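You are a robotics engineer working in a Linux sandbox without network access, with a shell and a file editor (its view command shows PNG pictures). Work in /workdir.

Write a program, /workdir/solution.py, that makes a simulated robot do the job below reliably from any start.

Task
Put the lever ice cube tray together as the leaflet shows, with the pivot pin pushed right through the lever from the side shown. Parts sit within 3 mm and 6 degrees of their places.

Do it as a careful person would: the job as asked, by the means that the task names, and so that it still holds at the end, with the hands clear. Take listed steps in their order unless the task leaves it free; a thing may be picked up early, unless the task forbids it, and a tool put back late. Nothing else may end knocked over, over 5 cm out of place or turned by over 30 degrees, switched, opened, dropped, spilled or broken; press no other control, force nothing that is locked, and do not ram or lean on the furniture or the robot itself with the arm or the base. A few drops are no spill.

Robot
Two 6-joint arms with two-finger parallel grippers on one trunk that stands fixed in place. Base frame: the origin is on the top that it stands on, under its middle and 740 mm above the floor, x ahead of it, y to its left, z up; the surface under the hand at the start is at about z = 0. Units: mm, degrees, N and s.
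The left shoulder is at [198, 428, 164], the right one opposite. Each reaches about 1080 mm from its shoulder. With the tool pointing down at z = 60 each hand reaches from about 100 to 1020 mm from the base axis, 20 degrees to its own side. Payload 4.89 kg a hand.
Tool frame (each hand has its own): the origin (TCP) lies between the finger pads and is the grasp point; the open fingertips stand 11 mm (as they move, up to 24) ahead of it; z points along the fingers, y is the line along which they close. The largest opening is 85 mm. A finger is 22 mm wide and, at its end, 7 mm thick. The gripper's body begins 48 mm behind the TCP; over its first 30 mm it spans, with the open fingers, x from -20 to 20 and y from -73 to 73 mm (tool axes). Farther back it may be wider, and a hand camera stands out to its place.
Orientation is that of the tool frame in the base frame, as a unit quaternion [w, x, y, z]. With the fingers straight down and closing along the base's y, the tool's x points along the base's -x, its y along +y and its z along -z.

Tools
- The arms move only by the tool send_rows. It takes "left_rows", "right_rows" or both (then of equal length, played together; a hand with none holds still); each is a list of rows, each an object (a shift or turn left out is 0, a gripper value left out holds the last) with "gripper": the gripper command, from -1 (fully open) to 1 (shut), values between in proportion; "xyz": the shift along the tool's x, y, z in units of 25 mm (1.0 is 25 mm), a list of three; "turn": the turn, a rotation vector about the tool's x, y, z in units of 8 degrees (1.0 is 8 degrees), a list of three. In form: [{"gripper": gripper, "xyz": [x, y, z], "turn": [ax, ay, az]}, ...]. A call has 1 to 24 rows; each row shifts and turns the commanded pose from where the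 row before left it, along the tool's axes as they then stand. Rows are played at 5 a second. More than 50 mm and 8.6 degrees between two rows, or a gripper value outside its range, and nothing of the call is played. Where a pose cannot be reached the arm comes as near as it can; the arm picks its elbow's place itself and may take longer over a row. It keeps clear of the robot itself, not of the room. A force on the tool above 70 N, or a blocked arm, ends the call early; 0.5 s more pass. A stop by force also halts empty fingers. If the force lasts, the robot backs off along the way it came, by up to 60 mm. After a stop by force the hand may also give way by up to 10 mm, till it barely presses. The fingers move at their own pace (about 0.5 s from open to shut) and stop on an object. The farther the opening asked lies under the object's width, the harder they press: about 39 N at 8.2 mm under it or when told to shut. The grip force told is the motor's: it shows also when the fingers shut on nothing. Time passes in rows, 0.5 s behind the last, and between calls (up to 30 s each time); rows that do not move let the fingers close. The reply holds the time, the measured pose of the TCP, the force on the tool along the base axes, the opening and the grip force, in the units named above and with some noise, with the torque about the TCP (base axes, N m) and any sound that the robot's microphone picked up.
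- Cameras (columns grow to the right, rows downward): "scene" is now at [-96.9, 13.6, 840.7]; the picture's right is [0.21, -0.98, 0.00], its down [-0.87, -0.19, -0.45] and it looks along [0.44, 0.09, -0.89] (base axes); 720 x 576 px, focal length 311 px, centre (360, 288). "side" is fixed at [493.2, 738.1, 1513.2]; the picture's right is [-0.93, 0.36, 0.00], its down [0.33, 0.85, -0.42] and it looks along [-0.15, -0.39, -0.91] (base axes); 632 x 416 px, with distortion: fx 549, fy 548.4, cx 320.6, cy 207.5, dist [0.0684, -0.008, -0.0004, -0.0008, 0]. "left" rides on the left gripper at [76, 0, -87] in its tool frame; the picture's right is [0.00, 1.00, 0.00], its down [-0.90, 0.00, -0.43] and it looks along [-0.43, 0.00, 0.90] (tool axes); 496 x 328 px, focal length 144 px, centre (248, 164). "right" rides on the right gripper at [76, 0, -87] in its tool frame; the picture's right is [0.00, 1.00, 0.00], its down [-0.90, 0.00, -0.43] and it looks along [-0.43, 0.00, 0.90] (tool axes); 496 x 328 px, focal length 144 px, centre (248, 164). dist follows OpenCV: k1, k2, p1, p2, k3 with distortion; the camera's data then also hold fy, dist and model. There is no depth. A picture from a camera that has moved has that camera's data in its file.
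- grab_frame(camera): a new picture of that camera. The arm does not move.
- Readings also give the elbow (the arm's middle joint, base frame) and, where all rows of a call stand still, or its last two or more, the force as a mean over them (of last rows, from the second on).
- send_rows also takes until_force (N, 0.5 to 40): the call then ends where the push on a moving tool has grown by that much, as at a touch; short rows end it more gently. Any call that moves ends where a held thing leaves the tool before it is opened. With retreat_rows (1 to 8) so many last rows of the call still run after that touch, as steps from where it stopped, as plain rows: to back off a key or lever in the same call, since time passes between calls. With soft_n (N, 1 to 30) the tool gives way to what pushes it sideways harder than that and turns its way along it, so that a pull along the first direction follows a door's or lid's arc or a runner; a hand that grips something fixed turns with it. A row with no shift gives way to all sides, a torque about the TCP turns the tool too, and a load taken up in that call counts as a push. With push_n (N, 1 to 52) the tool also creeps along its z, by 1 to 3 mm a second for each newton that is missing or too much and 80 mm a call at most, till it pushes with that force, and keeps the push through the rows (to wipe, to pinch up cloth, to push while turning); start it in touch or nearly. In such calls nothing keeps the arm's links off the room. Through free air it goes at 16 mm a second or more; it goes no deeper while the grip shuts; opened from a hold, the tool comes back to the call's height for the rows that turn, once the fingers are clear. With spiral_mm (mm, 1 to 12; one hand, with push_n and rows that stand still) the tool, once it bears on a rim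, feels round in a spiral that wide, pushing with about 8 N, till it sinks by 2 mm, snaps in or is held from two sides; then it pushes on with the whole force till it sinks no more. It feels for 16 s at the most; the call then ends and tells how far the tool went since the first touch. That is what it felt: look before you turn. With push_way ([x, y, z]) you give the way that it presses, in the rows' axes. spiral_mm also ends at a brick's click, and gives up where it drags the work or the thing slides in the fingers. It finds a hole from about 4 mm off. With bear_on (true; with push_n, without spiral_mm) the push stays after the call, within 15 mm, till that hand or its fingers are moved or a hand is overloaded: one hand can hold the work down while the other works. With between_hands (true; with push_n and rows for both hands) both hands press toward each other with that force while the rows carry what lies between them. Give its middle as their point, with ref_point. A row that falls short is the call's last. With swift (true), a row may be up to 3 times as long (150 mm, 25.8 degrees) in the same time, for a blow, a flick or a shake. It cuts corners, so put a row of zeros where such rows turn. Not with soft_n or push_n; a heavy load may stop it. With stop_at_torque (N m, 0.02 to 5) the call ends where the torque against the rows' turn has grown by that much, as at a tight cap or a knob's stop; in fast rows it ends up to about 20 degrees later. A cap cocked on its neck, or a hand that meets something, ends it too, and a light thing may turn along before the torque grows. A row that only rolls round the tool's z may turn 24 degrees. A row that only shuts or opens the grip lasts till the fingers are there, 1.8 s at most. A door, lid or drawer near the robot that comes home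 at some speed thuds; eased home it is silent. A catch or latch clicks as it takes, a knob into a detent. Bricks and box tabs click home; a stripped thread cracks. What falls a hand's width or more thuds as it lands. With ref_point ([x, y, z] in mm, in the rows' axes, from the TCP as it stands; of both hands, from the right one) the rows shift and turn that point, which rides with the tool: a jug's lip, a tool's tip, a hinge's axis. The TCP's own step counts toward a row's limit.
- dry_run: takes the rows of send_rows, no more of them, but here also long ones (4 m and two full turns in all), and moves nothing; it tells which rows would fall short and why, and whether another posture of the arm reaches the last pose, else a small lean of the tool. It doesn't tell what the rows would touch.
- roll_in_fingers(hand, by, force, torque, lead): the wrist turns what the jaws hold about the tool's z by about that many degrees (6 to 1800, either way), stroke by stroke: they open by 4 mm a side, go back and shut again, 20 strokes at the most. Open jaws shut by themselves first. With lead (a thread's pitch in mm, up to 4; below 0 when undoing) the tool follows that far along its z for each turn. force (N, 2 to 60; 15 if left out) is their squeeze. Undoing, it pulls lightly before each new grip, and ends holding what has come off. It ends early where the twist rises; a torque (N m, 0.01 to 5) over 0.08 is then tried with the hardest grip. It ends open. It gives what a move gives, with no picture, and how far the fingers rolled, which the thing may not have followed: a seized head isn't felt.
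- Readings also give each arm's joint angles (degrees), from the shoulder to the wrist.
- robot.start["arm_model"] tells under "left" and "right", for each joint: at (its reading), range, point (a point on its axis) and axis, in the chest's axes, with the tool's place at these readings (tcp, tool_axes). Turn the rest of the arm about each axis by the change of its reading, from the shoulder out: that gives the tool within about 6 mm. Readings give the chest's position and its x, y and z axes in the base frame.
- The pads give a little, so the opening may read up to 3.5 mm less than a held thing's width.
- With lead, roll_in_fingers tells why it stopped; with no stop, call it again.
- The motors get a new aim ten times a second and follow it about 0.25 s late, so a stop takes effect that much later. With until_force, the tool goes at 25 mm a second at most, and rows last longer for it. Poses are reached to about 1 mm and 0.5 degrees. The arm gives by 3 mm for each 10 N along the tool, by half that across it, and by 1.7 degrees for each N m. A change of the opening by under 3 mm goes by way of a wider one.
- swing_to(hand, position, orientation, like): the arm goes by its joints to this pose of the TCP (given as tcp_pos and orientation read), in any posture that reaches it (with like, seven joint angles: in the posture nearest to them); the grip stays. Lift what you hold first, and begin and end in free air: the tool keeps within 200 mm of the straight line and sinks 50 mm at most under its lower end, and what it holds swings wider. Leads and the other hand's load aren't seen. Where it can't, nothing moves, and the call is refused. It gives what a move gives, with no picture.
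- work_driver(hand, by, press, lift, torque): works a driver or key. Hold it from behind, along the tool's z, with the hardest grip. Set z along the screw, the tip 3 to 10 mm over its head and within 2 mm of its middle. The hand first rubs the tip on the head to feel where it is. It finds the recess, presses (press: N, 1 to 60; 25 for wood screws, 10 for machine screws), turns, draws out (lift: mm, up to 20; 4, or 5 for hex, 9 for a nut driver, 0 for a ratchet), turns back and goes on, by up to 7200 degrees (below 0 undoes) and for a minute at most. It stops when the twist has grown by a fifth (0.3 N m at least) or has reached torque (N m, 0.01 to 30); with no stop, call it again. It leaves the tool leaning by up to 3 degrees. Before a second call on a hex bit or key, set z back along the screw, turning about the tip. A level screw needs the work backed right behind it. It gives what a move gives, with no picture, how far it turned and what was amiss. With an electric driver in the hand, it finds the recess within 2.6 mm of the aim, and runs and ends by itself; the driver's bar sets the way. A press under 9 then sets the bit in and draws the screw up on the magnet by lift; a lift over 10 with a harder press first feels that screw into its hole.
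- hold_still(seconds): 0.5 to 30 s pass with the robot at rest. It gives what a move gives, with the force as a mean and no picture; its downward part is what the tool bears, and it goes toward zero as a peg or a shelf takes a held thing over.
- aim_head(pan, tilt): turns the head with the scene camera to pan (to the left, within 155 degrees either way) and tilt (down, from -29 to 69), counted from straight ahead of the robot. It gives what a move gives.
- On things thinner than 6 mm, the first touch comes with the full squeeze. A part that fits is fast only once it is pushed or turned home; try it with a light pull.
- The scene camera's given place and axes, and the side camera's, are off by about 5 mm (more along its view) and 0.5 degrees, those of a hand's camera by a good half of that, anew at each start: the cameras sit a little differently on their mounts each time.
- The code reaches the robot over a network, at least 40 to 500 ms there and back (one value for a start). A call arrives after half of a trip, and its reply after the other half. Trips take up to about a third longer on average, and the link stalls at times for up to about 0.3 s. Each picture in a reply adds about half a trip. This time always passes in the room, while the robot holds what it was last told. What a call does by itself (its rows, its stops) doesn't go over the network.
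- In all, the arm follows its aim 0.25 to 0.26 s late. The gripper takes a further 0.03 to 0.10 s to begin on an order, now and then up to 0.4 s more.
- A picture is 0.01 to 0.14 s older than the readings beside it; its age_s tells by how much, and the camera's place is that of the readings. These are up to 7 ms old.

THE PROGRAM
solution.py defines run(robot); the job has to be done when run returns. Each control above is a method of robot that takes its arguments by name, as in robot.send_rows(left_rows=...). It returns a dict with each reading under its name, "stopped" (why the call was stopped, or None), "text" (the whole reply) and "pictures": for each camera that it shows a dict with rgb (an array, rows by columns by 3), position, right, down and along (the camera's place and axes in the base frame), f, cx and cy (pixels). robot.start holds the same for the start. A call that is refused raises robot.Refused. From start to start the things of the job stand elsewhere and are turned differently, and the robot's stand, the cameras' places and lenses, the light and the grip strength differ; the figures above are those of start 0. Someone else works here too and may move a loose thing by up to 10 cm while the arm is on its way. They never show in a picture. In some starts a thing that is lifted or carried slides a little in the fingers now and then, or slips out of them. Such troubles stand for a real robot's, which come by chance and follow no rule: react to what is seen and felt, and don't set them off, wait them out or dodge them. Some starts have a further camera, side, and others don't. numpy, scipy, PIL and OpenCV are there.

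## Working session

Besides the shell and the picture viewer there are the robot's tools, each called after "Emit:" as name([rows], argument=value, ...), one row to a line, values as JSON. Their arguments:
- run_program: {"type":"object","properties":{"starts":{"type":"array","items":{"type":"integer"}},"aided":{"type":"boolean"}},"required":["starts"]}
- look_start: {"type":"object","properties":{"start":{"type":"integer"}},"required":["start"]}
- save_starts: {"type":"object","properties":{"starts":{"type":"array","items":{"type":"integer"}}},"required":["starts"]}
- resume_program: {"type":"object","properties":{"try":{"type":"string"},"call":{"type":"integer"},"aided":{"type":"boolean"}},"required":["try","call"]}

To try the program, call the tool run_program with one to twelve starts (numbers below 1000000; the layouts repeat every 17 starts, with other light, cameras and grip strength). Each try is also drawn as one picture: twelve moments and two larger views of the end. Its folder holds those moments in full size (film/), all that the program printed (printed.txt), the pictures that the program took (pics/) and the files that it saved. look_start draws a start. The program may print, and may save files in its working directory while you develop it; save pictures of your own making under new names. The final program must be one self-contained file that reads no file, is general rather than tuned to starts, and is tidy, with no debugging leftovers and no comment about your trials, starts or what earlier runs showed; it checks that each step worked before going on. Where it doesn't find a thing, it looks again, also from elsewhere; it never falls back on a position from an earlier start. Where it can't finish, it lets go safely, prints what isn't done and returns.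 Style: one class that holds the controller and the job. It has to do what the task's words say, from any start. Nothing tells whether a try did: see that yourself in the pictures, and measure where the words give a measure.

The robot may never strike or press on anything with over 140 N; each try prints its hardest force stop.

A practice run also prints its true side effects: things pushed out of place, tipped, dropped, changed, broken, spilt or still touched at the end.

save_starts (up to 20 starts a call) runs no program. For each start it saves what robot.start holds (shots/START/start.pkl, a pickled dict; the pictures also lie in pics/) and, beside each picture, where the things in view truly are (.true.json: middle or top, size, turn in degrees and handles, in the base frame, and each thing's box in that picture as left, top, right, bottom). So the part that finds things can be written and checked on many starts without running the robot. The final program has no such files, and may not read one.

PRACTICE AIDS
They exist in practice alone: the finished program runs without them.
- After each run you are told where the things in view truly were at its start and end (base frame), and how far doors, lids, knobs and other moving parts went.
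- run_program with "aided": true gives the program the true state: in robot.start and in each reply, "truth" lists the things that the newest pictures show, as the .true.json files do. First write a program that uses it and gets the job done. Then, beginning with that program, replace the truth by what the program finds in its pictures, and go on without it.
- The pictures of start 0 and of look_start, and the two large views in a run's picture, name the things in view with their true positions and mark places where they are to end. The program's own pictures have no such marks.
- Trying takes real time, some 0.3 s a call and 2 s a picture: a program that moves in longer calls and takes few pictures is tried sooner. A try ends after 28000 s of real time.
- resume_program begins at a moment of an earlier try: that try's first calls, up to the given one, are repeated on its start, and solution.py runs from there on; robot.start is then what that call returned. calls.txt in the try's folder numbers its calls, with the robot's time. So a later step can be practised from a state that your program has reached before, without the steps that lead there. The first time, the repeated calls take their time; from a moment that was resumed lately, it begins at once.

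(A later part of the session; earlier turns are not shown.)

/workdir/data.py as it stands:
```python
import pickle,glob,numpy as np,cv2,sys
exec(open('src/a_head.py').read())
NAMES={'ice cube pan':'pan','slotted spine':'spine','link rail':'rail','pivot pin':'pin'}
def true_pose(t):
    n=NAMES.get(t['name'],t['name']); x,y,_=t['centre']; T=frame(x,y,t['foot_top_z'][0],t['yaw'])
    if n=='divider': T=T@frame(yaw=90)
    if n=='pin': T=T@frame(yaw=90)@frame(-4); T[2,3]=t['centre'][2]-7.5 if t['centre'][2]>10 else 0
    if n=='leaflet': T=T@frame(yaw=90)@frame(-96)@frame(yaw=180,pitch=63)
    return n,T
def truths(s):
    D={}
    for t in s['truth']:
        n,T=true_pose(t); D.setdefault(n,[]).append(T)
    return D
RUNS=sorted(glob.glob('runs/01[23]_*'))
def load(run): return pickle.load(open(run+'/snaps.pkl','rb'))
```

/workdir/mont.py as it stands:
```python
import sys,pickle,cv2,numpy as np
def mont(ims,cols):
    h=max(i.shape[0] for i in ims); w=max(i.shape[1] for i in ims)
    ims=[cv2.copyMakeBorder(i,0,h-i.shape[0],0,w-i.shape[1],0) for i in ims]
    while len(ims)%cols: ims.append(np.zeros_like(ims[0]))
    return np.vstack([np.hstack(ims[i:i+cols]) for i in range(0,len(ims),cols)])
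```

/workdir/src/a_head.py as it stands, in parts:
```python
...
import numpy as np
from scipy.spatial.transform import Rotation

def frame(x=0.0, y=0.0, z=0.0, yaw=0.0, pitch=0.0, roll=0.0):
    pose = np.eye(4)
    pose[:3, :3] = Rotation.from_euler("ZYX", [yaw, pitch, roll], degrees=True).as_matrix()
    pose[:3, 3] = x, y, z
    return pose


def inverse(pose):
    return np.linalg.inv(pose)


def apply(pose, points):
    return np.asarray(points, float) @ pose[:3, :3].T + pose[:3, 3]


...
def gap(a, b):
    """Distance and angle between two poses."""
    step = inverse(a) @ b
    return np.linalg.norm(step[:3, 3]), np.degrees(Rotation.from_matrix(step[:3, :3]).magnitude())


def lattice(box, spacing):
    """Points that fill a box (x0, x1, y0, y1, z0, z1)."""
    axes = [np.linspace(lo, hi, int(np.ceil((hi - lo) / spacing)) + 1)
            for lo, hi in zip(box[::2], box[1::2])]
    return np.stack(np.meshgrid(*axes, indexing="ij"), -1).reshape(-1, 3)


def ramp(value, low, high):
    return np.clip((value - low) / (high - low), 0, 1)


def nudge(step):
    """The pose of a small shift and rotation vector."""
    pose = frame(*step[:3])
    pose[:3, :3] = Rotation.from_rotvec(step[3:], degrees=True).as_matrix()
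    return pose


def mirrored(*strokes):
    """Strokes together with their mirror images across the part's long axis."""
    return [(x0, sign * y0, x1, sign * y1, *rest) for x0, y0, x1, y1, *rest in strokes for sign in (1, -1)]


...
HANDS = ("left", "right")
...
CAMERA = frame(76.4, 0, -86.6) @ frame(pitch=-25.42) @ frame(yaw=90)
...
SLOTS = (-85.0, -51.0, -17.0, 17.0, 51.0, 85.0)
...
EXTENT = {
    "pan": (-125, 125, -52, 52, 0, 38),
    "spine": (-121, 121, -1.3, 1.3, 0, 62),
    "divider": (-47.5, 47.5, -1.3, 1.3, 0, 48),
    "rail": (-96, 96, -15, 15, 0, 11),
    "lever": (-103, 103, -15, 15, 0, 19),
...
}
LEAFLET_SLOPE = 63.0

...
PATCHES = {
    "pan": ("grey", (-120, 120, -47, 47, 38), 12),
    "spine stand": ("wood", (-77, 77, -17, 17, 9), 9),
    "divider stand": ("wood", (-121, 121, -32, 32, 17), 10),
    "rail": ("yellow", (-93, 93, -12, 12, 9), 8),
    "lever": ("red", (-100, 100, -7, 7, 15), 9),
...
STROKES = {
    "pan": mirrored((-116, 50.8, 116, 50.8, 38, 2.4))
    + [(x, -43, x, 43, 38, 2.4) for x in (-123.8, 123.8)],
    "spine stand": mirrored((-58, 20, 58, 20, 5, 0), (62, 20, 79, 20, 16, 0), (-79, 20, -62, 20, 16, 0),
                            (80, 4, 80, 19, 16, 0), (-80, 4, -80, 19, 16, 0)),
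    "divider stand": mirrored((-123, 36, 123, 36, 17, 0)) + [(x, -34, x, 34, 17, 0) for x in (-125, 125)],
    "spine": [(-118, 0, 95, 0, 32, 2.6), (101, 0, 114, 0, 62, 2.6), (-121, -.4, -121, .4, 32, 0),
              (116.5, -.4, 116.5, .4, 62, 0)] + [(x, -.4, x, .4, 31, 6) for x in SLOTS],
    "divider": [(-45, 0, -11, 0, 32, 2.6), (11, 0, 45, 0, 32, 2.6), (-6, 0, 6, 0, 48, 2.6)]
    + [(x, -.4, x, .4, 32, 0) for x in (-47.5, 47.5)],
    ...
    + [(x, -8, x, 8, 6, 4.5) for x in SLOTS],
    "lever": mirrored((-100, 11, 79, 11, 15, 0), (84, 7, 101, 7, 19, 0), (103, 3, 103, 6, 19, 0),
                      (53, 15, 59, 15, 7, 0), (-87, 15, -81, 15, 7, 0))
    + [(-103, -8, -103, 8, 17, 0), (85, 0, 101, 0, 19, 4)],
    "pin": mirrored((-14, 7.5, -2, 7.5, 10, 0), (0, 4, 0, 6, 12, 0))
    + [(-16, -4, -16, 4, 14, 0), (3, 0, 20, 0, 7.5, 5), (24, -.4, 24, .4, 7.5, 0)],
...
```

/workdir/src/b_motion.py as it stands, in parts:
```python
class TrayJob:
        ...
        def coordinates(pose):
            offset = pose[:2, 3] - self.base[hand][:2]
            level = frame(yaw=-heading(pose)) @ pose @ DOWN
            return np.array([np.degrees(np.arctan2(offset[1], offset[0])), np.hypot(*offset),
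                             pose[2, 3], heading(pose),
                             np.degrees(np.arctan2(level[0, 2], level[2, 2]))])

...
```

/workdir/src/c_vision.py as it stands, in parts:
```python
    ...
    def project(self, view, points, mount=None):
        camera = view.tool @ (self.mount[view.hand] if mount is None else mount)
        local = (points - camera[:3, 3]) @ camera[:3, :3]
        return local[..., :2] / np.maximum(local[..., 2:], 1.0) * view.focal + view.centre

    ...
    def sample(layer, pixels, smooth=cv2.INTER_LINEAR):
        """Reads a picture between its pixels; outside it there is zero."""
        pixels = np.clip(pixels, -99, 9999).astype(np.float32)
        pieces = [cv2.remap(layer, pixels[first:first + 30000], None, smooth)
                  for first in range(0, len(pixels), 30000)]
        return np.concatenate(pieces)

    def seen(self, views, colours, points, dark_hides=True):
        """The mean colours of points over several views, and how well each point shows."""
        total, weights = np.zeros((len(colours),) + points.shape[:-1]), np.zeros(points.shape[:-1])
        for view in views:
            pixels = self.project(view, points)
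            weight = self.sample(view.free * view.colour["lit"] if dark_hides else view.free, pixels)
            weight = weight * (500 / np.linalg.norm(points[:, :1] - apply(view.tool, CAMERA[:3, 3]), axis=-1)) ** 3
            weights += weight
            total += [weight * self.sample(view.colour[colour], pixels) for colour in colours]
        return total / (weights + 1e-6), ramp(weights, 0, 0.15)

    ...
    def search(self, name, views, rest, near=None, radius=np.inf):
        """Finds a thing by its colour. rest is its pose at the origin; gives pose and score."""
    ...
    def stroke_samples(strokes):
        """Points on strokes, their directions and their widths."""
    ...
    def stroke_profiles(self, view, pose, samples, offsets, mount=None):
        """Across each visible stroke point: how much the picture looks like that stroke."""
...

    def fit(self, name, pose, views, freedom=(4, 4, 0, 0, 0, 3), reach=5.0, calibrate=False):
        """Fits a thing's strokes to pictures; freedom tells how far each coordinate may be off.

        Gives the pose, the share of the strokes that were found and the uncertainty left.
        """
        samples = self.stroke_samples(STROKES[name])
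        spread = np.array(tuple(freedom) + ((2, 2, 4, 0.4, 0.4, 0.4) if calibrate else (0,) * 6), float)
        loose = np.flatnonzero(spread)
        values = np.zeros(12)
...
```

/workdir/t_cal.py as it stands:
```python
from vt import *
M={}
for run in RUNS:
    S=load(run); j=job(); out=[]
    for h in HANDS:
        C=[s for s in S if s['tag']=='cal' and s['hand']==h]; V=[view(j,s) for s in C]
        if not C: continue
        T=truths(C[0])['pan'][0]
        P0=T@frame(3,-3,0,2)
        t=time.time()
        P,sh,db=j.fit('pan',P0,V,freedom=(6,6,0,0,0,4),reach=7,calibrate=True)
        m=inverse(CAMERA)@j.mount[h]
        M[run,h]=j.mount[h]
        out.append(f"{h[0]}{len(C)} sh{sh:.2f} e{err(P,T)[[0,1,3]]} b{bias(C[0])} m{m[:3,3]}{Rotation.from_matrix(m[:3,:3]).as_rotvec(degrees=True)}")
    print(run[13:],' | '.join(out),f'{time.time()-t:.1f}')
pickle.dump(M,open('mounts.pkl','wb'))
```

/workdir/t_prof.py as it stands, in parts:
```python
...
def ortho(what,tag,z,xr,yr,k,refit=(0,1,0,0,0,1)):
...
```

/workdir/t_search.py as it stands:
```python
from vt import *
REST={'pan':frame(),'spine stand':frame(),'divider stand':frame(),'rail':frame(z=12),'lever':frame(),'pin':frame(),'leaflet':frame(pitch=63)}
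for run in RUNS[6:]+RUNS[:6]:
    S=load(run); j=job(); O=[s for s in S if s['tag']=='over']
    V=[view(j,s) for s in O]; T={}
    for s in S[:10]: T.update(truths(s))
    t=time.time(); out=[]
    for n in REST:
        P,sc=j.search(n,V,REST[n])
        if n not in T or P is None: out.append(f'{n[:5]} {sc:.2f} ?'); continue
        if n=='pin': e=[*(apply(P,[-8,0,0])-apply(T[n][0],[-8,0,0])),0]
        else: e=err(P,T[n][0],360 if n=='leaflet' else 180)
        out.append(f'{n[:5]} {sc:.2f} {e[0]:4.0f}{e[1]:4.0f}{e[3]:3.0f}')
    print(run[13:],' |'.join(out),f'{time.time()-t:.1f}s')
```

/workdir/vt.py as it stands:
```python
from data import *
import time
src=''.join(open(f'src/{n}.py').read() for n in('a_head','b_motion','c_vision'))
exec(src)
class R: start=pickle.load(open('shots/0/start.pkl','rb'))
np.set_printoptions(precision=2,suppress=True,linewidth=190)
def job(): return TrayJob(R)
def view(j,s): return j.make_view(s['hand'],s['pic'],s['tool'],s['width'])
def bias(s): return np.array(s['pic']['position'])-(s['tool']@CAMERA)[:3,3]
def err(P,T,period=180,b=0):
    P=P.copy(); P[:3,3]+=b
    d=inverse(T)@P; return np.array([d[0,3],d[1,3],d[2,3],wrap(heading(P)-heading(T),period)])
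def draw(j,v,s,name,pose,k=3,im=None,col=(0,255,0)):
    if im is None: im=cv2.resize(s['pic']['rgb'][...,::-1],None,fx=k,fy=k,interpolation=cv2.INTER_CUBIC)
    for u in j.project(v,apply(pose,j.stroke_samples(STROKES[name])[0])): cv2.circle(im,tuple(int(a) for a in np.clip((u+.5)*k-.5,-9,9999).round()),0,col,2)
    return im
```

View /workdir/v/a.png

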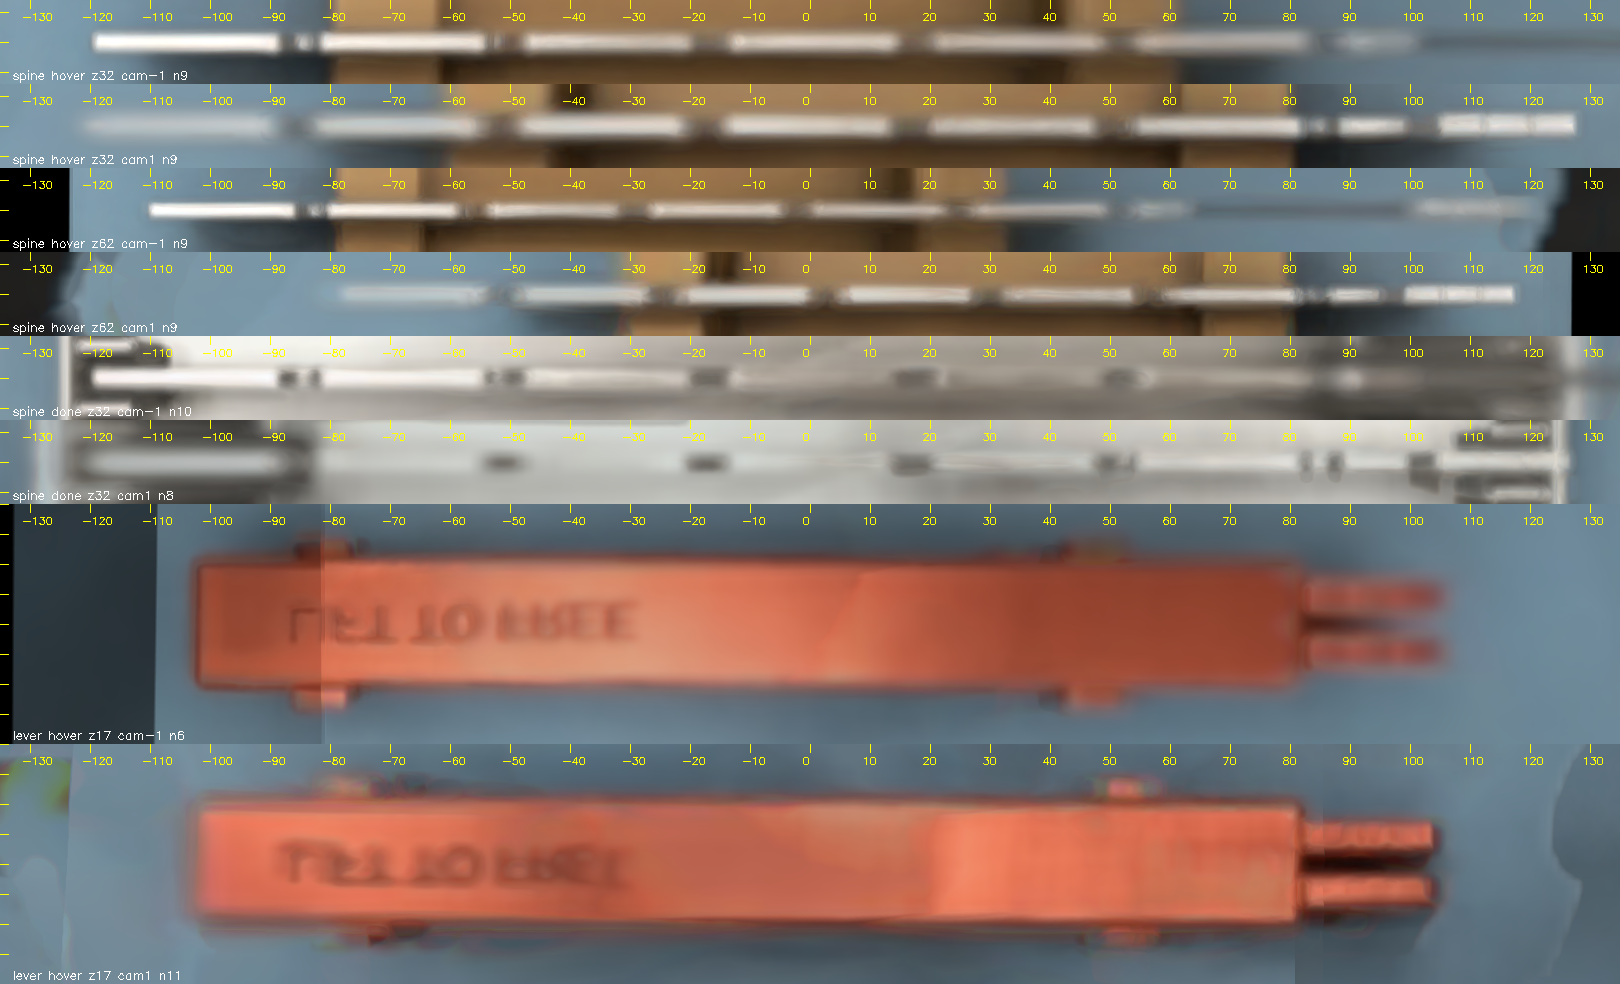

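```bash
cd /workdir && cat > t_prof2.py <<'E'
from t_prof import *
def pad(L):
    w=max(i.shape[1] for i in L); return np.vstack([np.pad(i,((0,2),(0,w-i.shape[1]),(0,0))) for i in L])
A=ortho('divider','divider hover',32,(-65,65),(-9,9),6); B=ortho('divider','divider hover',48,(-65,65),(-9,9),6)
C=ortho('pin','pin hover',9,(-30,35),(-14,14),6,(1,1,0,0,0,2))
ims=[np.hstack(A),np.hstack(B),np.hstack(C)]+ortho('rail','rail hover',11,(-125,125),(-22,22),6)
cv2.imwrite('v/a.png',pad(ims))
E
python t_prof2.py
```

```text
(no output)
```

View /workdir/v/a.png

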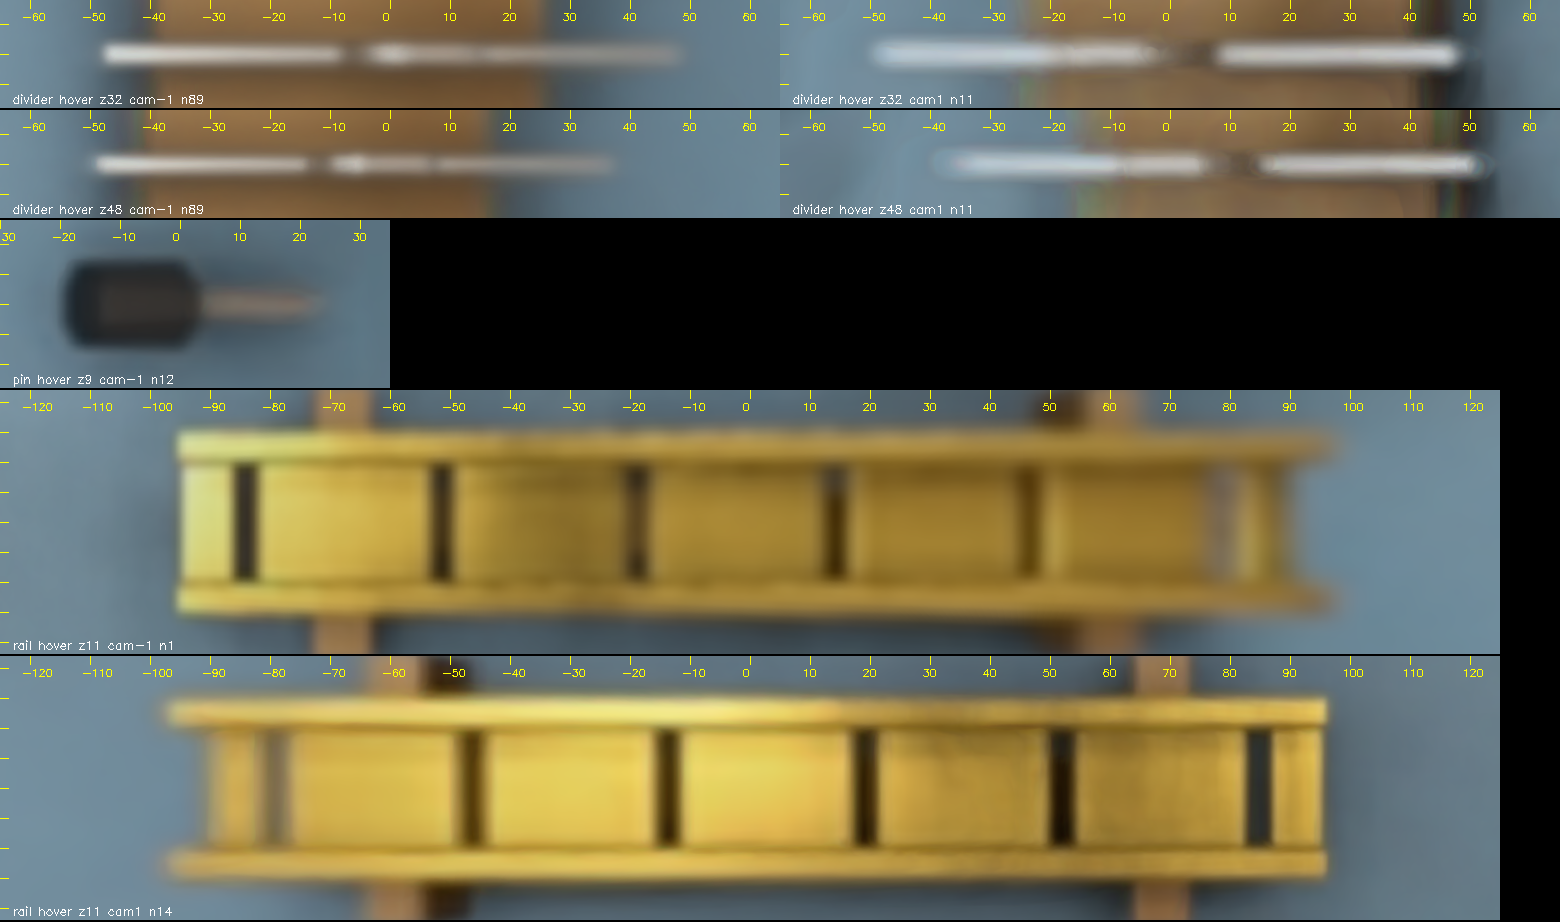

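```bash
cd /workdir && cat > t_pan.py <<'E'
from vt import *
D=[]
for run in RUNS:
    S=load(run); j=job()
    for h in HANDS:
        C=[s for s in S if s['tag']=='cal' and s['hand']==h]
        T=truths(C[0])['pan'][0]
        N=[s for s in S if s['hand']==h and s['tag'] in('spine over','spine done','divider over','divider done') and 'pan' in truths(s) and gap(truths(s)['pan'][0],T)==(0,0)][:4]
        D.append((h,T,[view(j,s) for s in C],[view(j,s) for s in N]))
def ev(a,b,z,w):
    STROKES['pan']=mirrored((-116,b,116,b,z,w))+[(x,-43,x,43,z,w) for x in(-a,a)]
    sm=j.stroke_samples(STROKES['pan']); off=np.arange(-3,3.01,.125); mz=[]; R={}
    for h,T,V,N in D:
        P,sh,_=j.fit('pan',T,V+N,calibrate=True,reach=4); m=inverse(CAMERA)@j.mount[h]; mz.append(m[:3,3])
        for k,L in(('far',V[:1]),('mid',V[1:]),('near',N)):
            for v in L:
                shown,n,pk=j.stroke_profiles(v,P,sm,off); mt=pk*np.exp(-.5*(off/.7)**2); su=mt.sum(1); aim=mt@off/(su+1e-9)
                out=np.where(np.abs(sm[1][:,:1])>.5,[[0,1,0]]*np.sign(sm[0][:,1:2]),[[1,0,0]]*np.sign(sm[0][:,:1]))
                g=np.sum((j.project(v,apply(P,sm[0]+out))-j.project(v,apply(P,sm[0])))*n,1)
                for kk,msk in(('side',np.abs(sm[1][:,0])>.5),('end',np.abs(sm[1][:,0])<.5)):
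                    ok=msk&shown&(su>.4)&(np.abs(g)>.35); R.setdefault(k+' '+kk,[]).extend((aim/g)[ok])
    print(a,b,z,w,np.mean(mz,0),np.std(mz,0),{k:round(float(np.mean(v)),2) for k,v in R.items()},round(float(np.std(np.concatenate(list(R.values())))),3))
for p in((123.8,50.8,38,2.4),(123.3,50.6,38,2.4),(123.8,50.8,37,2.4),(123.3,50.6,38,2.0),(123.,50.5,38,2.0)): ev(*p)
E
python t_pan.py
```

```text
123.8 50.8 38 2.4 [-0.09  0.84 -1.2 ] [1.43 1.68 3.02] {'far side': -0.24, 'far end': 0.08, 'mid side': -0.12, 'mid end': 0.14} 0.311
123.3 50.6 38 2.4 [-0.52  0.5  -0.54] [1.39 1.64 3.18] {'far side': -0.2, 'far end': 0.18, 'mid side': -0.12, 'mid end': 0.13} 0.297
123.8 50.8 37 2.4 [-0.09  0.51 -0.41] [1.43 1.66 3.19] {'far side': -0.23, 'far end': 0.09, 'mid side': -0.11, 'mid end': 0.14} 0.293
123.3 50.6 38 2.0 [-0.54  0.39 -0.49] [1.51 1.67 3.18] {'far side': -0.19, 'far end': 0.2, 'mid side': -0.12, 'mid end': 0.12} 0.293
123.0 50.5 38 2.0 [-0.72  0.1  -0.03] [1.39 1.7  3.16] {'far side': -0.19, 'far end': 0.28, 'mid side': -0.14, 'mid end': 0.13} 0.312
```

```bash
cd /workdir && sed -i "s/gap(truths(s)\['pan'\]\[0\],T)==(0,0)/max(gap(truths(s)['pan'][0],T))<.01/; s/^for p in.*/for p in((123.8,50.8,38,2.4),(123.6,50.45,38,2.0),(123.6,50.45,37.5,2.0),(123.6,50.45,37,2.0),(123.6,50.45,37.5,2.6),(123.6,50.45,37.5,1.5)): ev(*p)/" t_pan.py && python t_pan.py
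```

```text
123.8 50.8 38 2.4 [-0.4   1.1  -1.09] [1.88 1.47 3.12] {'far side': -0.23, 'far end': 0.06, 'mid side': -0.12, 'mid end': 0.11, 'near side': -0.01, 'near end': 0.02} 0.326
123.6 50.45 38 2.0 [-0.19  0.63 -0.55] [1.78 1.65 3.04] {'far side': -0.05, 'far end': -0.02, 'mid side': 0.03, 'mid end': 0.0, 'near side': 0.09, 'near end': -0.01} 0.317
123.6 50.45 37.5 2.0 [-0.19  0.42 -0.11] [1.79 1.64 3.05] {'far side': -0.05, 'far end': -0.02, 'mid side': 0.04, 'mid end': -0.0, 'near side': 0.09, 'near end': -0.01} 0.317
123.6 50.45 37 2.0 [-0.21  0.25  0.35] [1.8  1.65 3.05] {'far side': -0.05, 'far end': -0.03, 'mid side': 0.04, 'mid end': 0.01, 'near side': 0.09, 'near end': -0.01} 0.316
123.6 50.45 37.5 2.6 [-0.16  0.47 -0.15] [1.83 1.64 3.07] {'far side': -0.07, 'far end': -0.05, 'mid side': 0.03, 'mid end': 0.0, 'near side': 0.11, 'near end': -0.02} 0.323
123.6 50.45 37.5 1.5 [-0.19  0.43 -0.12] [1.84 1.66 3.01] {'far side': -0.03, 'far end': -0.04, 'mid side': 0.04, 'mid end': 0.0, 'near side': 0.08, 'near end': -0.01} 0.315
```

```bash
cd /workdir && cat > dbg2.py <<'E'
from vt import *
from mont import mont
REST={'pan':frame(),'spine stand':frame(),'divider stand':frame(),'rail':frame(z=12),'lever':frame(),'pin':frame(),'leaflet':frame(pitch=63)}
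ims=[]
for a in sys.argv[1:]:
    r,n=a.split(':'); run=[x for x in RUNS if x.endswith(r)][-1]
    S=load(run); j=job(); O=[s for s in S if s['tag']=='over']; V=[view(j,s) for s in O]; T={}
    for s in S[:10]: T.update(truths(s))
    P,sc=j.search(n,V,REST[n])
    for s,v in zip(O,V):
        im=s['pic']['rgb'][...,::-1].copy(); x0,x1,y0,y1,z=PATCHES[n][1]
        for Q,col in((T[n][0],(0,255,0)),(P,(0,0,255))):
            u=j.project(v,apply(Q,[(x0,y0,z),(x1,y0,z),(x1,y1,z),(x0,y1,z)]))
            if n=='pin': cv2.circle(im,tuple(int(a) for a in np.clip(u.mean(0),-999,999)),9,col)
            else: cv2.polylines(im,[np.clip(u,-3000,3000).astype(np.int32)],True,col)
        ims.append(im)
cv2.imwrite('v/a.png',mont(ims,4))
E
python dbg2.py t18:leaflet t27:pin t31:pin t29:lever
```

```text
(no output)
```

View /workdir/v/a.png

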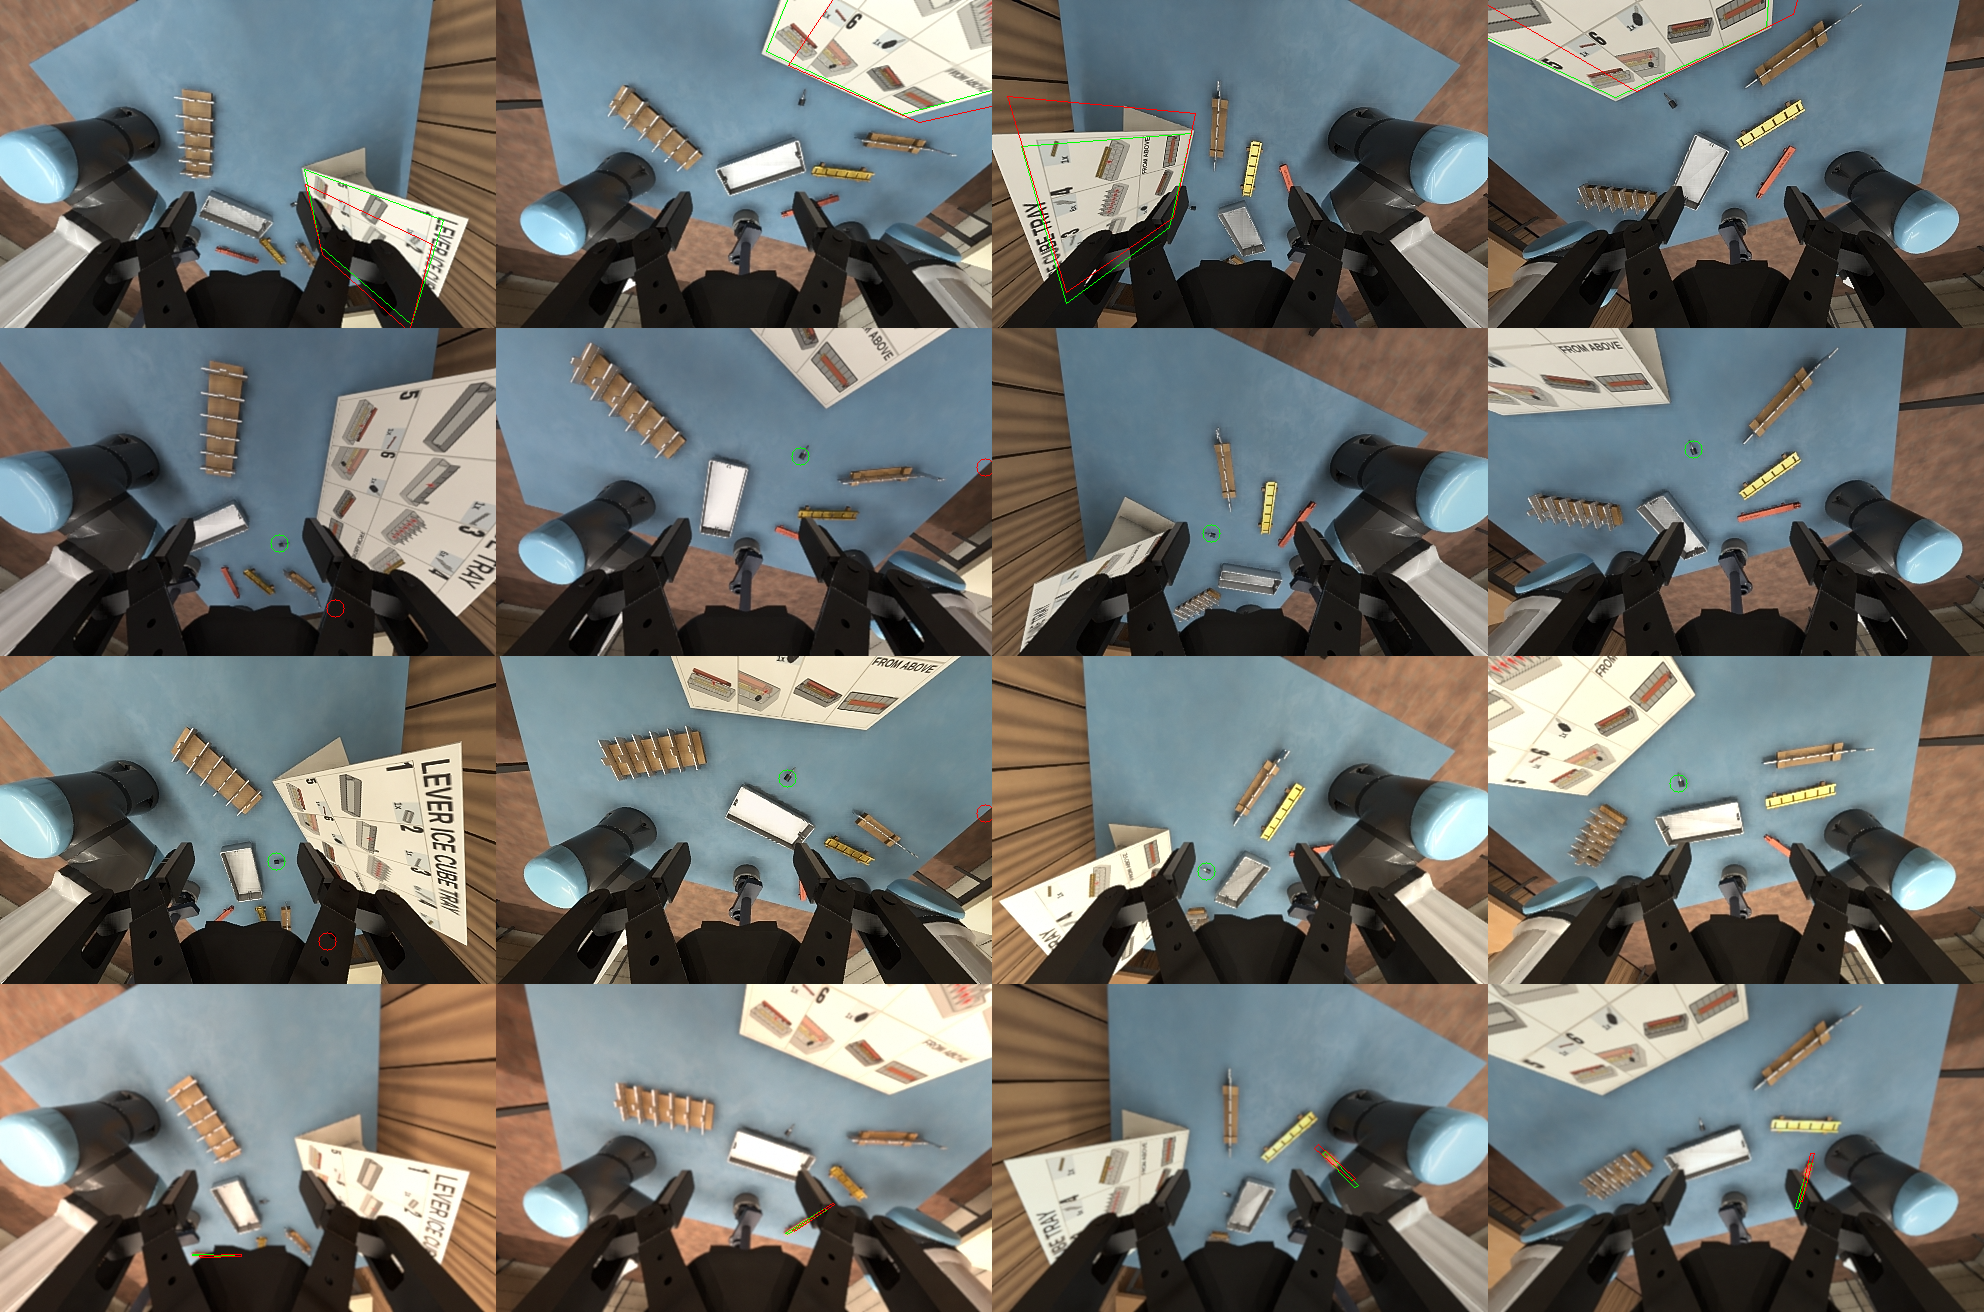

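```bash
cd /workdir && python - <<'E'
from vt import *
for run in RUNS[6:10]:
    S=load(run)
    print([t for s in S[:4] for t in s['truth'] if t['name']=='leaflet'][0])
import glob
for f in sorted(glob.glob('runs/013*/log.txt')):
    L=open(f).read().split('\n'); i=[k for k,l in enumerate(L) if 'pin 0' in l]
    if i: print(f[9:16],L[i[0]:i[0]+2])
E
python - <<'E'
import os; os.chdir('/workdir')
from vt import *
ims=[]
for run in RUNS[6:]:
    S=load(run); j=job(); O=[s for s in S if s['tag']=='over']; T={}
    for s in S[:10]: T.update(truths(s))
    for s in O:
        v=view(j,s); X,Y=np.meshgrid(np.arange(-420,60,1.),np.arange(-280,280,1.),indexing='ij'); P=apply(T['leaflet'][0],np.stack([X,-Y,0*X],-1)); u=j.project(v,P)
        im=j.sample(v.image,u)*[118,146,162]; w=j.sample(v.free,u); im[w<.9]=np.nan; ims.append((s['hand'],im))
out=[np.nan_to_num(np.nanmedian([i for h,i in ims if h==H],0)).clip(0,255).astype(np.uint8)[...,::-1].copy() for H in HANDS]
for o in out: cv2.rectangle(o,(70,123),(490,420),(0,255,0))
cv2.imwrite('v/a.png',np.hstack(out))
E
```

```text
{'name': 'leaflet', 'centre': [595.0, -62.0, 133.0], 'size': [420.0, 193.0, 265.0], 'yaw': -90.0, 'tilt': 0, 'foot_top_z': [0.0, 265.0]}
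{'name': 'leaflet', 'centre': [657.0, -48.0, 133.0], 'size': [420.0, 193.0, 265.0], 'yaw': -99.0, 'tilt': 0, 'foot_top_z': [0.0, 265.0]}
{'name': 'leaflet', 'centre': [662.0, -72.0, 133.0], 'size': [420.0, 193.0, 265.0], 'yaw': -95.0, 'tilt': 0, 'foot_top_z': [0.0, 265.0]}
{'name': 'leaflet', 'centre': [558.0, -58.0, 133.0], 'size': [420.0, 193.0, 265.0], 'yaw': -80.0, 'tilt': 0, 'foot_top_z': [0.0, 265.0]}
start18 ['420 pin 0: off [-0.1 -0.3  1. ] F [0.2 0.2 1.8] M [0.0, 0.04, 0.07] w 14.7 g 32.8 stop None snd None', '   placed [-0.1 -0.5  6.5] -49.0 95 [48.0, 67.0] pan [232.  43.] -48']
start20 ['361 pin 0: off [ 0.2 -0.  -0.8] F [ 0.   0.4 -0.8] M [0.0, 0.04, 0.04] w 14.8 g 40.4 stop None snd None', '   placed [2.5 0.4 6.5] 10.0 96 [46.0, 68.0] pan [374. -14.] -169']
start21 ['360 pin 0: off [0.3 0.2 0.3] F [-0.9  0.3  0.2] M [0.0, 0.04, 0.04] w 14.7 g 36.8 stop None snd None', '   placed [ 3.4 -0.1  7.5] -73.0 95 [48.0, 67.0] pan [241. -33.] 107']
start24 ['444 pin 0: off [-0.2 -0.1 -0.4] F [-0.3  0.5  0.1] M [0.0, 0.01, -0.02] w 14.9 g 43.5 stop None snd None', '   placed [ 3.1 -0.1  6.5] -15.0 96 [46.0, 68.0] pan [337.  42.] -13']
start26 ['385 pin 0: off [ 0.6  0.3 -0.1] F [ 0.2 -0.5 -0.2] M [-0.02, -0.03, 0.01] w 14.8 g 42.2 stop None snd None', '   placed [2.4 1.2 6.5] -110.0 96 [46.0, 68.0] pan [184. 119.] 71']
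start27 ['530 pin 0: off [ 1.7 -0.3  0. ] F [0.3 0.9 0.3] M [0.01, 0.02, 0.0] w 14.8 g 36.6 stop None snd None', '   placed [1.8 0.5 6.5] 6.0 96 [46.0, 68.0] pan [171. 146.] -174']
start33 ['404 pin 0: off [ 0.2  0.6 -0.2] F [-0.7 -1.4 -0.1] M [0.01, -0.01, 0.01] w 14.7 g 27.3 stop None snd None', '   placed [3.5 0.2 7.5] 9.0 96 [47.0, 69.0] pan [278. -66.] -169']<stdin>:10: RuntimeWarning: All-NaN slice encountered
```

View /workdir/v/a.png

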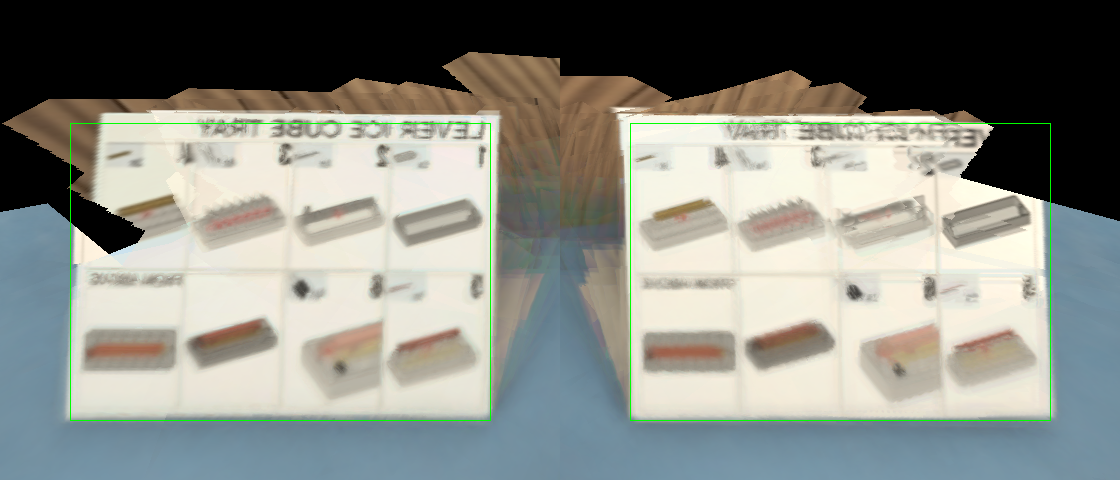

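```bash
cd /workdir && python - <<'E'
import re
p='src/a_head.py'; s=open(p).read()
s=s.replace('LEAFLET_SLOPE = 63.0','LEAFLET_SLOPE = 65.0')
s=s.replace('''mirrored((-116, 50.8, 116, 50.8, 38, 2.4))
    + [(x, -43, x, 43, 38, 2.4) for x in (-123.8, 123.8)],''','''mirrored((-116, 50.45, 116, 50.45, 37.7, 2)) + [(x, -43, x, 43, 37.7, 2) for x in (-123.6, 123.6)],''')
a=s.index('    "spine": [(-118'); b=s.index('    "divider": [(-45')
s=s[:a]+'''    "spine": [(-117, 0, 95, 0, 32, 2.6), (101, 0, 115, 0, 62, 2.6)]
    + 2 * [(x, -.4, x, .4, z, 0) for x, z in ((-119.6, 32), (99, 62), (117.1, 62))]
    + [(x + side, -.4, x + side, .4, 32, 0) for x in SLOTS for side in (-3.3, 3.3)],
'''+s[b:]
a=s.index('    "lever": mirrored('); b=s.index('    "pin": mirrored(')
s=s[:a]+'''    "lever": mirrored((-100, 10.7, 79, 10.7, 16, 0), (84, 7.3, 101, 7.3, 19, 0), (103.3, 3.5, 103.3, 6, 19, 0))
    + [(-102.7, -8, -102.7, 8, 17, 0), (85, 0, 101, 0, 19, 4.4), (81.8, -1, 81.8, 1, 17, 0)],
'''+s[b:]
open(p,'w').write(s)
p='src/c_vision.py'; s=open(p).read()
s=s.replace("ramp(weights, 0, 0.15)","ramp(weights, 0, 0.45)")
a=s.index('    def fit(self')
s=s[:a]+'''    def stroke_evidence(self, name, views, span, place, loose, spacing=0.125):
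        """What pictures show across a thing's strokes, and how the strokes move with its coordinates.

        place gives the thing's pose and the camera's mount for a step of the coordinates.
        """
        samples = self.stroke_samples(STROKES[name])
        offsets = np.arange(-span - 1, span + 1.01, spacing)
        pose, mount = place(np.zeros(12))
        probes = [place(0.1 * np.eye(12)[index]) for index in loose]
        slopes, peaks = [], []
        for view in views:
            shown, normal, found = self.stroke_profiles(view, pose, samples, offsets, mount)
            pixels = self.project(view, apply(pose, samples[0]), mount)
            changes = [self.project(view, apply(moved, samples[0]), turned) - pixels for moved, turned in probes]
            slopes.append(np.sum(np.array(changes) * normal, -1).T[shown] / 0.1)
            peaks.append(found[shown])
        return offsets, np.vstack(slopes), np.vstack(peaks)

    def align(self, name, guesses, views, shift=7.0, turn=4.0):
        """Tries all shifts and turns round some guesses at a thing's pose, then fits the best."""
        length = EXTENT[name][1]
        grid = lattice((-shift, shift, -turn * length / 57.3, turn * length / 57.3, 0, 0), 0.9)[:, :2]
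        grid[:, 1] *= 57.3 / length
        best, found = -np.inf, guesses[0]
        for guess in guesses:
            for along in np.linspace(-shift, shift, int(1.7 * shift) + 1):
                start = guess @ frame(along)
                span = 1.3 * (shift + turn * length / 57.3)
                offsets, slopes, peaks = self.stroke_evidence(
                    name, views, span, lambda step: (start @ nudge(step[:6]), None), (1, 5), 0.25)
                if len(slopes) < 10:
                    continue
                near = maximum_filter1d(peaks, 3, axis=1)
                near = np.maximum(near, 0.6 * maximum_filter1d(peaks, 9, axis=1))
                index = np.clip((slopes @ grid.T - offsets[0]) / 0.25 + 0.5, 0, len(offsets) - 1).astype(int)
                scores = np.take_along_axis(near, index, 1).mean(0)
                scores -= 0.02 * ((along ** 2 + grid[:, 0] ** 2) / shift ** 2 + (grid[:, 1] / turn) ** 2)
                if scores.max() > best:
                    across, yaw = grid[scores.argmax()]
                    best, found = scores.max(), start @ frame(0, across, 0, yaw)
        return self.fit(name, found, views, reach=2.0)

    def fit(self, name, pose, views, freedom=(4, 4, 0, 0, 0, 3), reach=5.0, calibrate=False):
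        """Fits a thing's strokes to pictures; freedom tells how far each coordinate may be off.

        Gives the pose and the share of the strokes that were found.
        """
        spread = np.array(tuple(freedom) + ((2, 2, 4, 0.4, 0.4, 0.4) if calibrate else (0,) * 6), float)
        loose = np.flatnonzero(spread)
        values, prior = np.zeros(12), np.diag(1 / spread[loose] ** 2)

        def place(step):
            trial = values + step
            return pose @ nudge(trial[:6]), CAMERA @ nudge(trial[6:]) if calibrate else None

        for span in (reach, max(reach / 2, 2.0), 2.0):
            offsets, slopes, peaks = self.stroke_evidence(name, views, span, place, loose)
            if len(slopes) < 10:
                return pose, 0.0
            step = np.zeros(len(loose))
            for sigma in np.geomspace(0.5 * span, max(0.5, span / 6), 8):
                match = peaks * np.exp(-0.5 * ((offsets - (slopes @ step)[:, None]) / sigma) ** 2)
                support = match.sum(1)
                aim = match @ offsets / (support + 1e-9)
                weight = 2 * support / (support + 0.4)
                system = slopes.T @ (weight[:, None] * slopes) + prior
                step = np.linalg.solve(system, slopes.T @ (weight * aim) - prior @ values[loose])
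            values[loose] += step
        found, mount = place(0)
        if calibrate:
            self.mount[views[0].hand] = mount
        return found, float(np.minimum(support, 1).mean())
'''
open(p,'w').write(s)
p='src/a_head.py'; s=open(p).read()
s=s.replace("from scipy.spatial","from scipy.ndimage import maximum_filter1d\nfrom scipy.spatial")
open(p,'w').write(s)
E
sed -i 's/pitch=63/pitch=65/' data.py t_search.py dbg2.py; sed -i 's/P,sh,db=/P,sh=/' t_cal.py; python t_cal.py | tail -2
cat > t_fit.py <<'E'
from vt import *
M=pickle.load(open('mounts.pkl','rb'))
rng=np.random.default_rng(0)
def test(what,tag,verbose=False):
    E=[];tt=[]; bad=[]; W=[]
    for run in RUNS:
        S=load(run); j=job(); out=[]
        for h in HANDS: j.mount[h]=M[run,h]
        C=[s for s in S if s['tag']=='cal']
        pan0=j.fit('pan',truths(C[0])['pan'][0],[view(j,s) for s in C])[0]
        for i,s in enumerate(S):
            if s['tag']!=tag: continue
            TT=truths(s)
            if what not in TT: continue
            T=min(TT[what],key=lambda T:np.linalg.norm((T-s['tool'])[:2,3]))
            if what=='pan' and gap(T,pan0)[0]<1.2 and gap(T,pan0)[1]<.8: T=pan0
            if 'hover' in tag and what in('spine','divider'): T[2,3]=5.3
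            P0=T@frame(*rng.uniform(-5,5,2),0,rng.uniform(-2.5,2.5)); v=view(j,s); t=time.time()
            if what=='pin':
                c=P0@frame(-8); P,sh=j.align(what,[c@frame(yaw=a)@frame(8) for a in range(0,360,30)],[v],6,17)
            else: P,sh=j.align(what,[P0],[v])
            tt.append(time.time()-t)
            if what in('spine','lever'): W.append(sh-j.align(what,[P0@frame(yaw=180)],[v])[1])
            e=err(P,T,360)[[0,1,3]]; E.append([*e,sh])
            if np.abs(e).max()>(1.7 if what!='pin' else 2.5) or verbose: bad.append(f'{run[7:]}:{i} {sh:.2f} {e}')
    E=np.array(E); print(what,tag,len(E),'median',np.median(E,0),'mad',1.48*np.median(np.abs(E-np.median(E,0)),0),'max',np.abs(E).max(0),'minshare %.2f'%E[:,3].min(),f'{np.mean(tt):.2f}s')
    if W: print('   margin',np.sort(W))
    for b in bad: print('    ',b)
if __name__=='__main__':
    for a in sys.argv[1:]: test(*a.split(':'))
E
python t_fit.py 'spine:spine hover' 'lever:lever hover' 'rail:rail hover' 'pin:pin hover' 'divider:divider hover' 'pan:spine over' 'pan:divider over' 'pan:rail over' 'pan:lever over' 'pan:pin over'
```

```text
t32 l3 sh0.93 e[ 0.1  -0.08 -0.23] b[-0.78 -0.09 -0.03] m[-1.56  1.21 -5.73][ 0.02 -0.26  0.02] | r3 sh0.93 e[ 0.08 -0.07  0.2 ] b[ 0.49  0.91 -0.03] m[3.78 0.16 1.07][ 0.12  0.32 -0.4 ] 0.0
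t33 l3 sh0.94 e[0.51 0.02 0.09] b[ 0.3   0.02 -0.28] m[ 2.19 -1.3  -1.81][ 0.27 -0.1   0.09] | r3 sh0.93 e[ 0.5  -0.18  0.08] b[-1.12 -0.56 -0.4 ] m[ 0.75 -1.09 -4.96][-0.02 -0.3   0.45] 0.0
spine spine hover 18 median [-0.08  0.12 -0.11  0.83] mad [0.42 0.59 0.33 0.05] max [10.13  1.7   0.67  0.89] minshare 0.49 0.06s
   margin [-0.02 -0.02 -0.01  0.    0.02  0.04  0.06  0.07  0.07  0.07  0.11  0.14  0.22  0.24  0.24  0.25  0.36  0.37]
     2_start18:10 0.49 [-10.13  -0.58  -0.22]
     2_start22:10 0.63 [ 6.14  0.5  -0.04]
     3_start30:10 0.83 [-0.19  1.7  -0.18]
lever lever hover 17 median [-0.15  0.01 -0.22  0.59] mad [0.8  0.53 0.33 0.06] max [2.43 1.02 0.83 0.72] minshare 0.44 0.06s
   margin [0.01 0.05 0.06 0.07 0.08 0.08 0.09 0.09 0.09 0.09 0.1  0.1  0.11 0.14 0.15 0.19 0.21]
     2_start17:35 0.71 [ 2.43 -0.17 -0.04]
     3_start29:66 0.72 [-2.11  0.37 -0.22]
     3_start30:47 0.55 [ 2.26  0.01 -0.58]
     3_start30:48 0.61 [ 2.22 -0.02 -0.5 ]
rail rail hover 15 median [ 0.3  -0.15 -0.07  0.77] mad [0.25 0.52 0.37 0.04] max [0.87 0.81 0.76 0.83] minshare 0.65 0.07s
pin pin hover 12 median [0.19 0.2  0.48 0.64] mad [0.45 0.28 1.18 0.04] max [0.7  1.19 2.48 0.78] minshare 0.51 0.15s
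divider divider hover 100 median [-0.18 -0.05 -0.1   0.88] mad [0.5  0.5  0.51 0.08] max [10.25  1.69  3.08  0.97] minshare 0.62 0.02s
     2_start17:19 0.74 [ 5.83  1.46 -0.14]
     2_start19:19 0.72 [8.3  0.1  0.04]
     2_start19:22 0.62 [-0.29  1.63 -2.13]
     2_start25:25 0.66 [-0.23 -1.69  3.08]
     3_start18:22 0.72 [ 4.1  -0.18  0.47]
     3_start20:22 0.76 [-5.76  0.09 -0.17]
     3_start26:26 0.73 [-6.26  0.85  0.12]
     3_start27:40 0.68 [10.25  0.66 -0.1 ]
     3_start29:24 0.67 [ 6.95  0.07 -0.7 ]
pan spine over 18 median [ 0.09  0.08 -0.03  0.9 ] mad [0.31 0.27 0.14 0.04] max [8.28 1.06 0.8  0.95] minshare 0.78 0.07s
     2_start25:11 0.78 [ 8.28  0.64 -0.08]
pan divider over 95 median [ 0.   -0.   -0.02  0.83] mad [0.31 0.59 0.25 0.06] max [1.52 2.45 0.82 0.93] minshare 0.49 0.07s
     3_start18:16 0.63 [ 0.43 -2.29  0.21]
     3_start31:16 0.82 [ 0.05 -2.45 -0.6 ]
     3_start31:20 0.80 [ 0.01 -1.78 -0.56]
pan rail over 15 median [-0.06  0.06 -0.07  0.82] mad [0.47 0.46 0.28 0.07] max [2.65 0.83 0.59 0.94] minshare 0.70 0.08s
     2_start21:32 0.77 [-1.82  0.07 -0.59]
     2_start25:32 0.74 [ 2.65 -0.37 -0.21]
pan lever over 12 median [-0.17  0.37 -0.03  0.8 ] mad [0.77 0.48 0.4  0.05] max [6.94 0.85 0.56 0.92] minshare 0.59 0.07s
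     2_start19:36 0.85 [-4.97  0.85  0.12]
     3_start18:55 0.83 [ 6.01 -0.53  0.2 ]
     3_start21:45 0.73 [-2.12  0.44  0.16]
     3_start26:45 0.83 [-6.94  0.58 -0.34]
pan pin over 12 median [-0.15  0.1  -0.06  0.82] mad [0.77 0.59 0.27 0.05] max [1.2  1.05 0.83 0.9 ] minshare 0.66 0.07s
```

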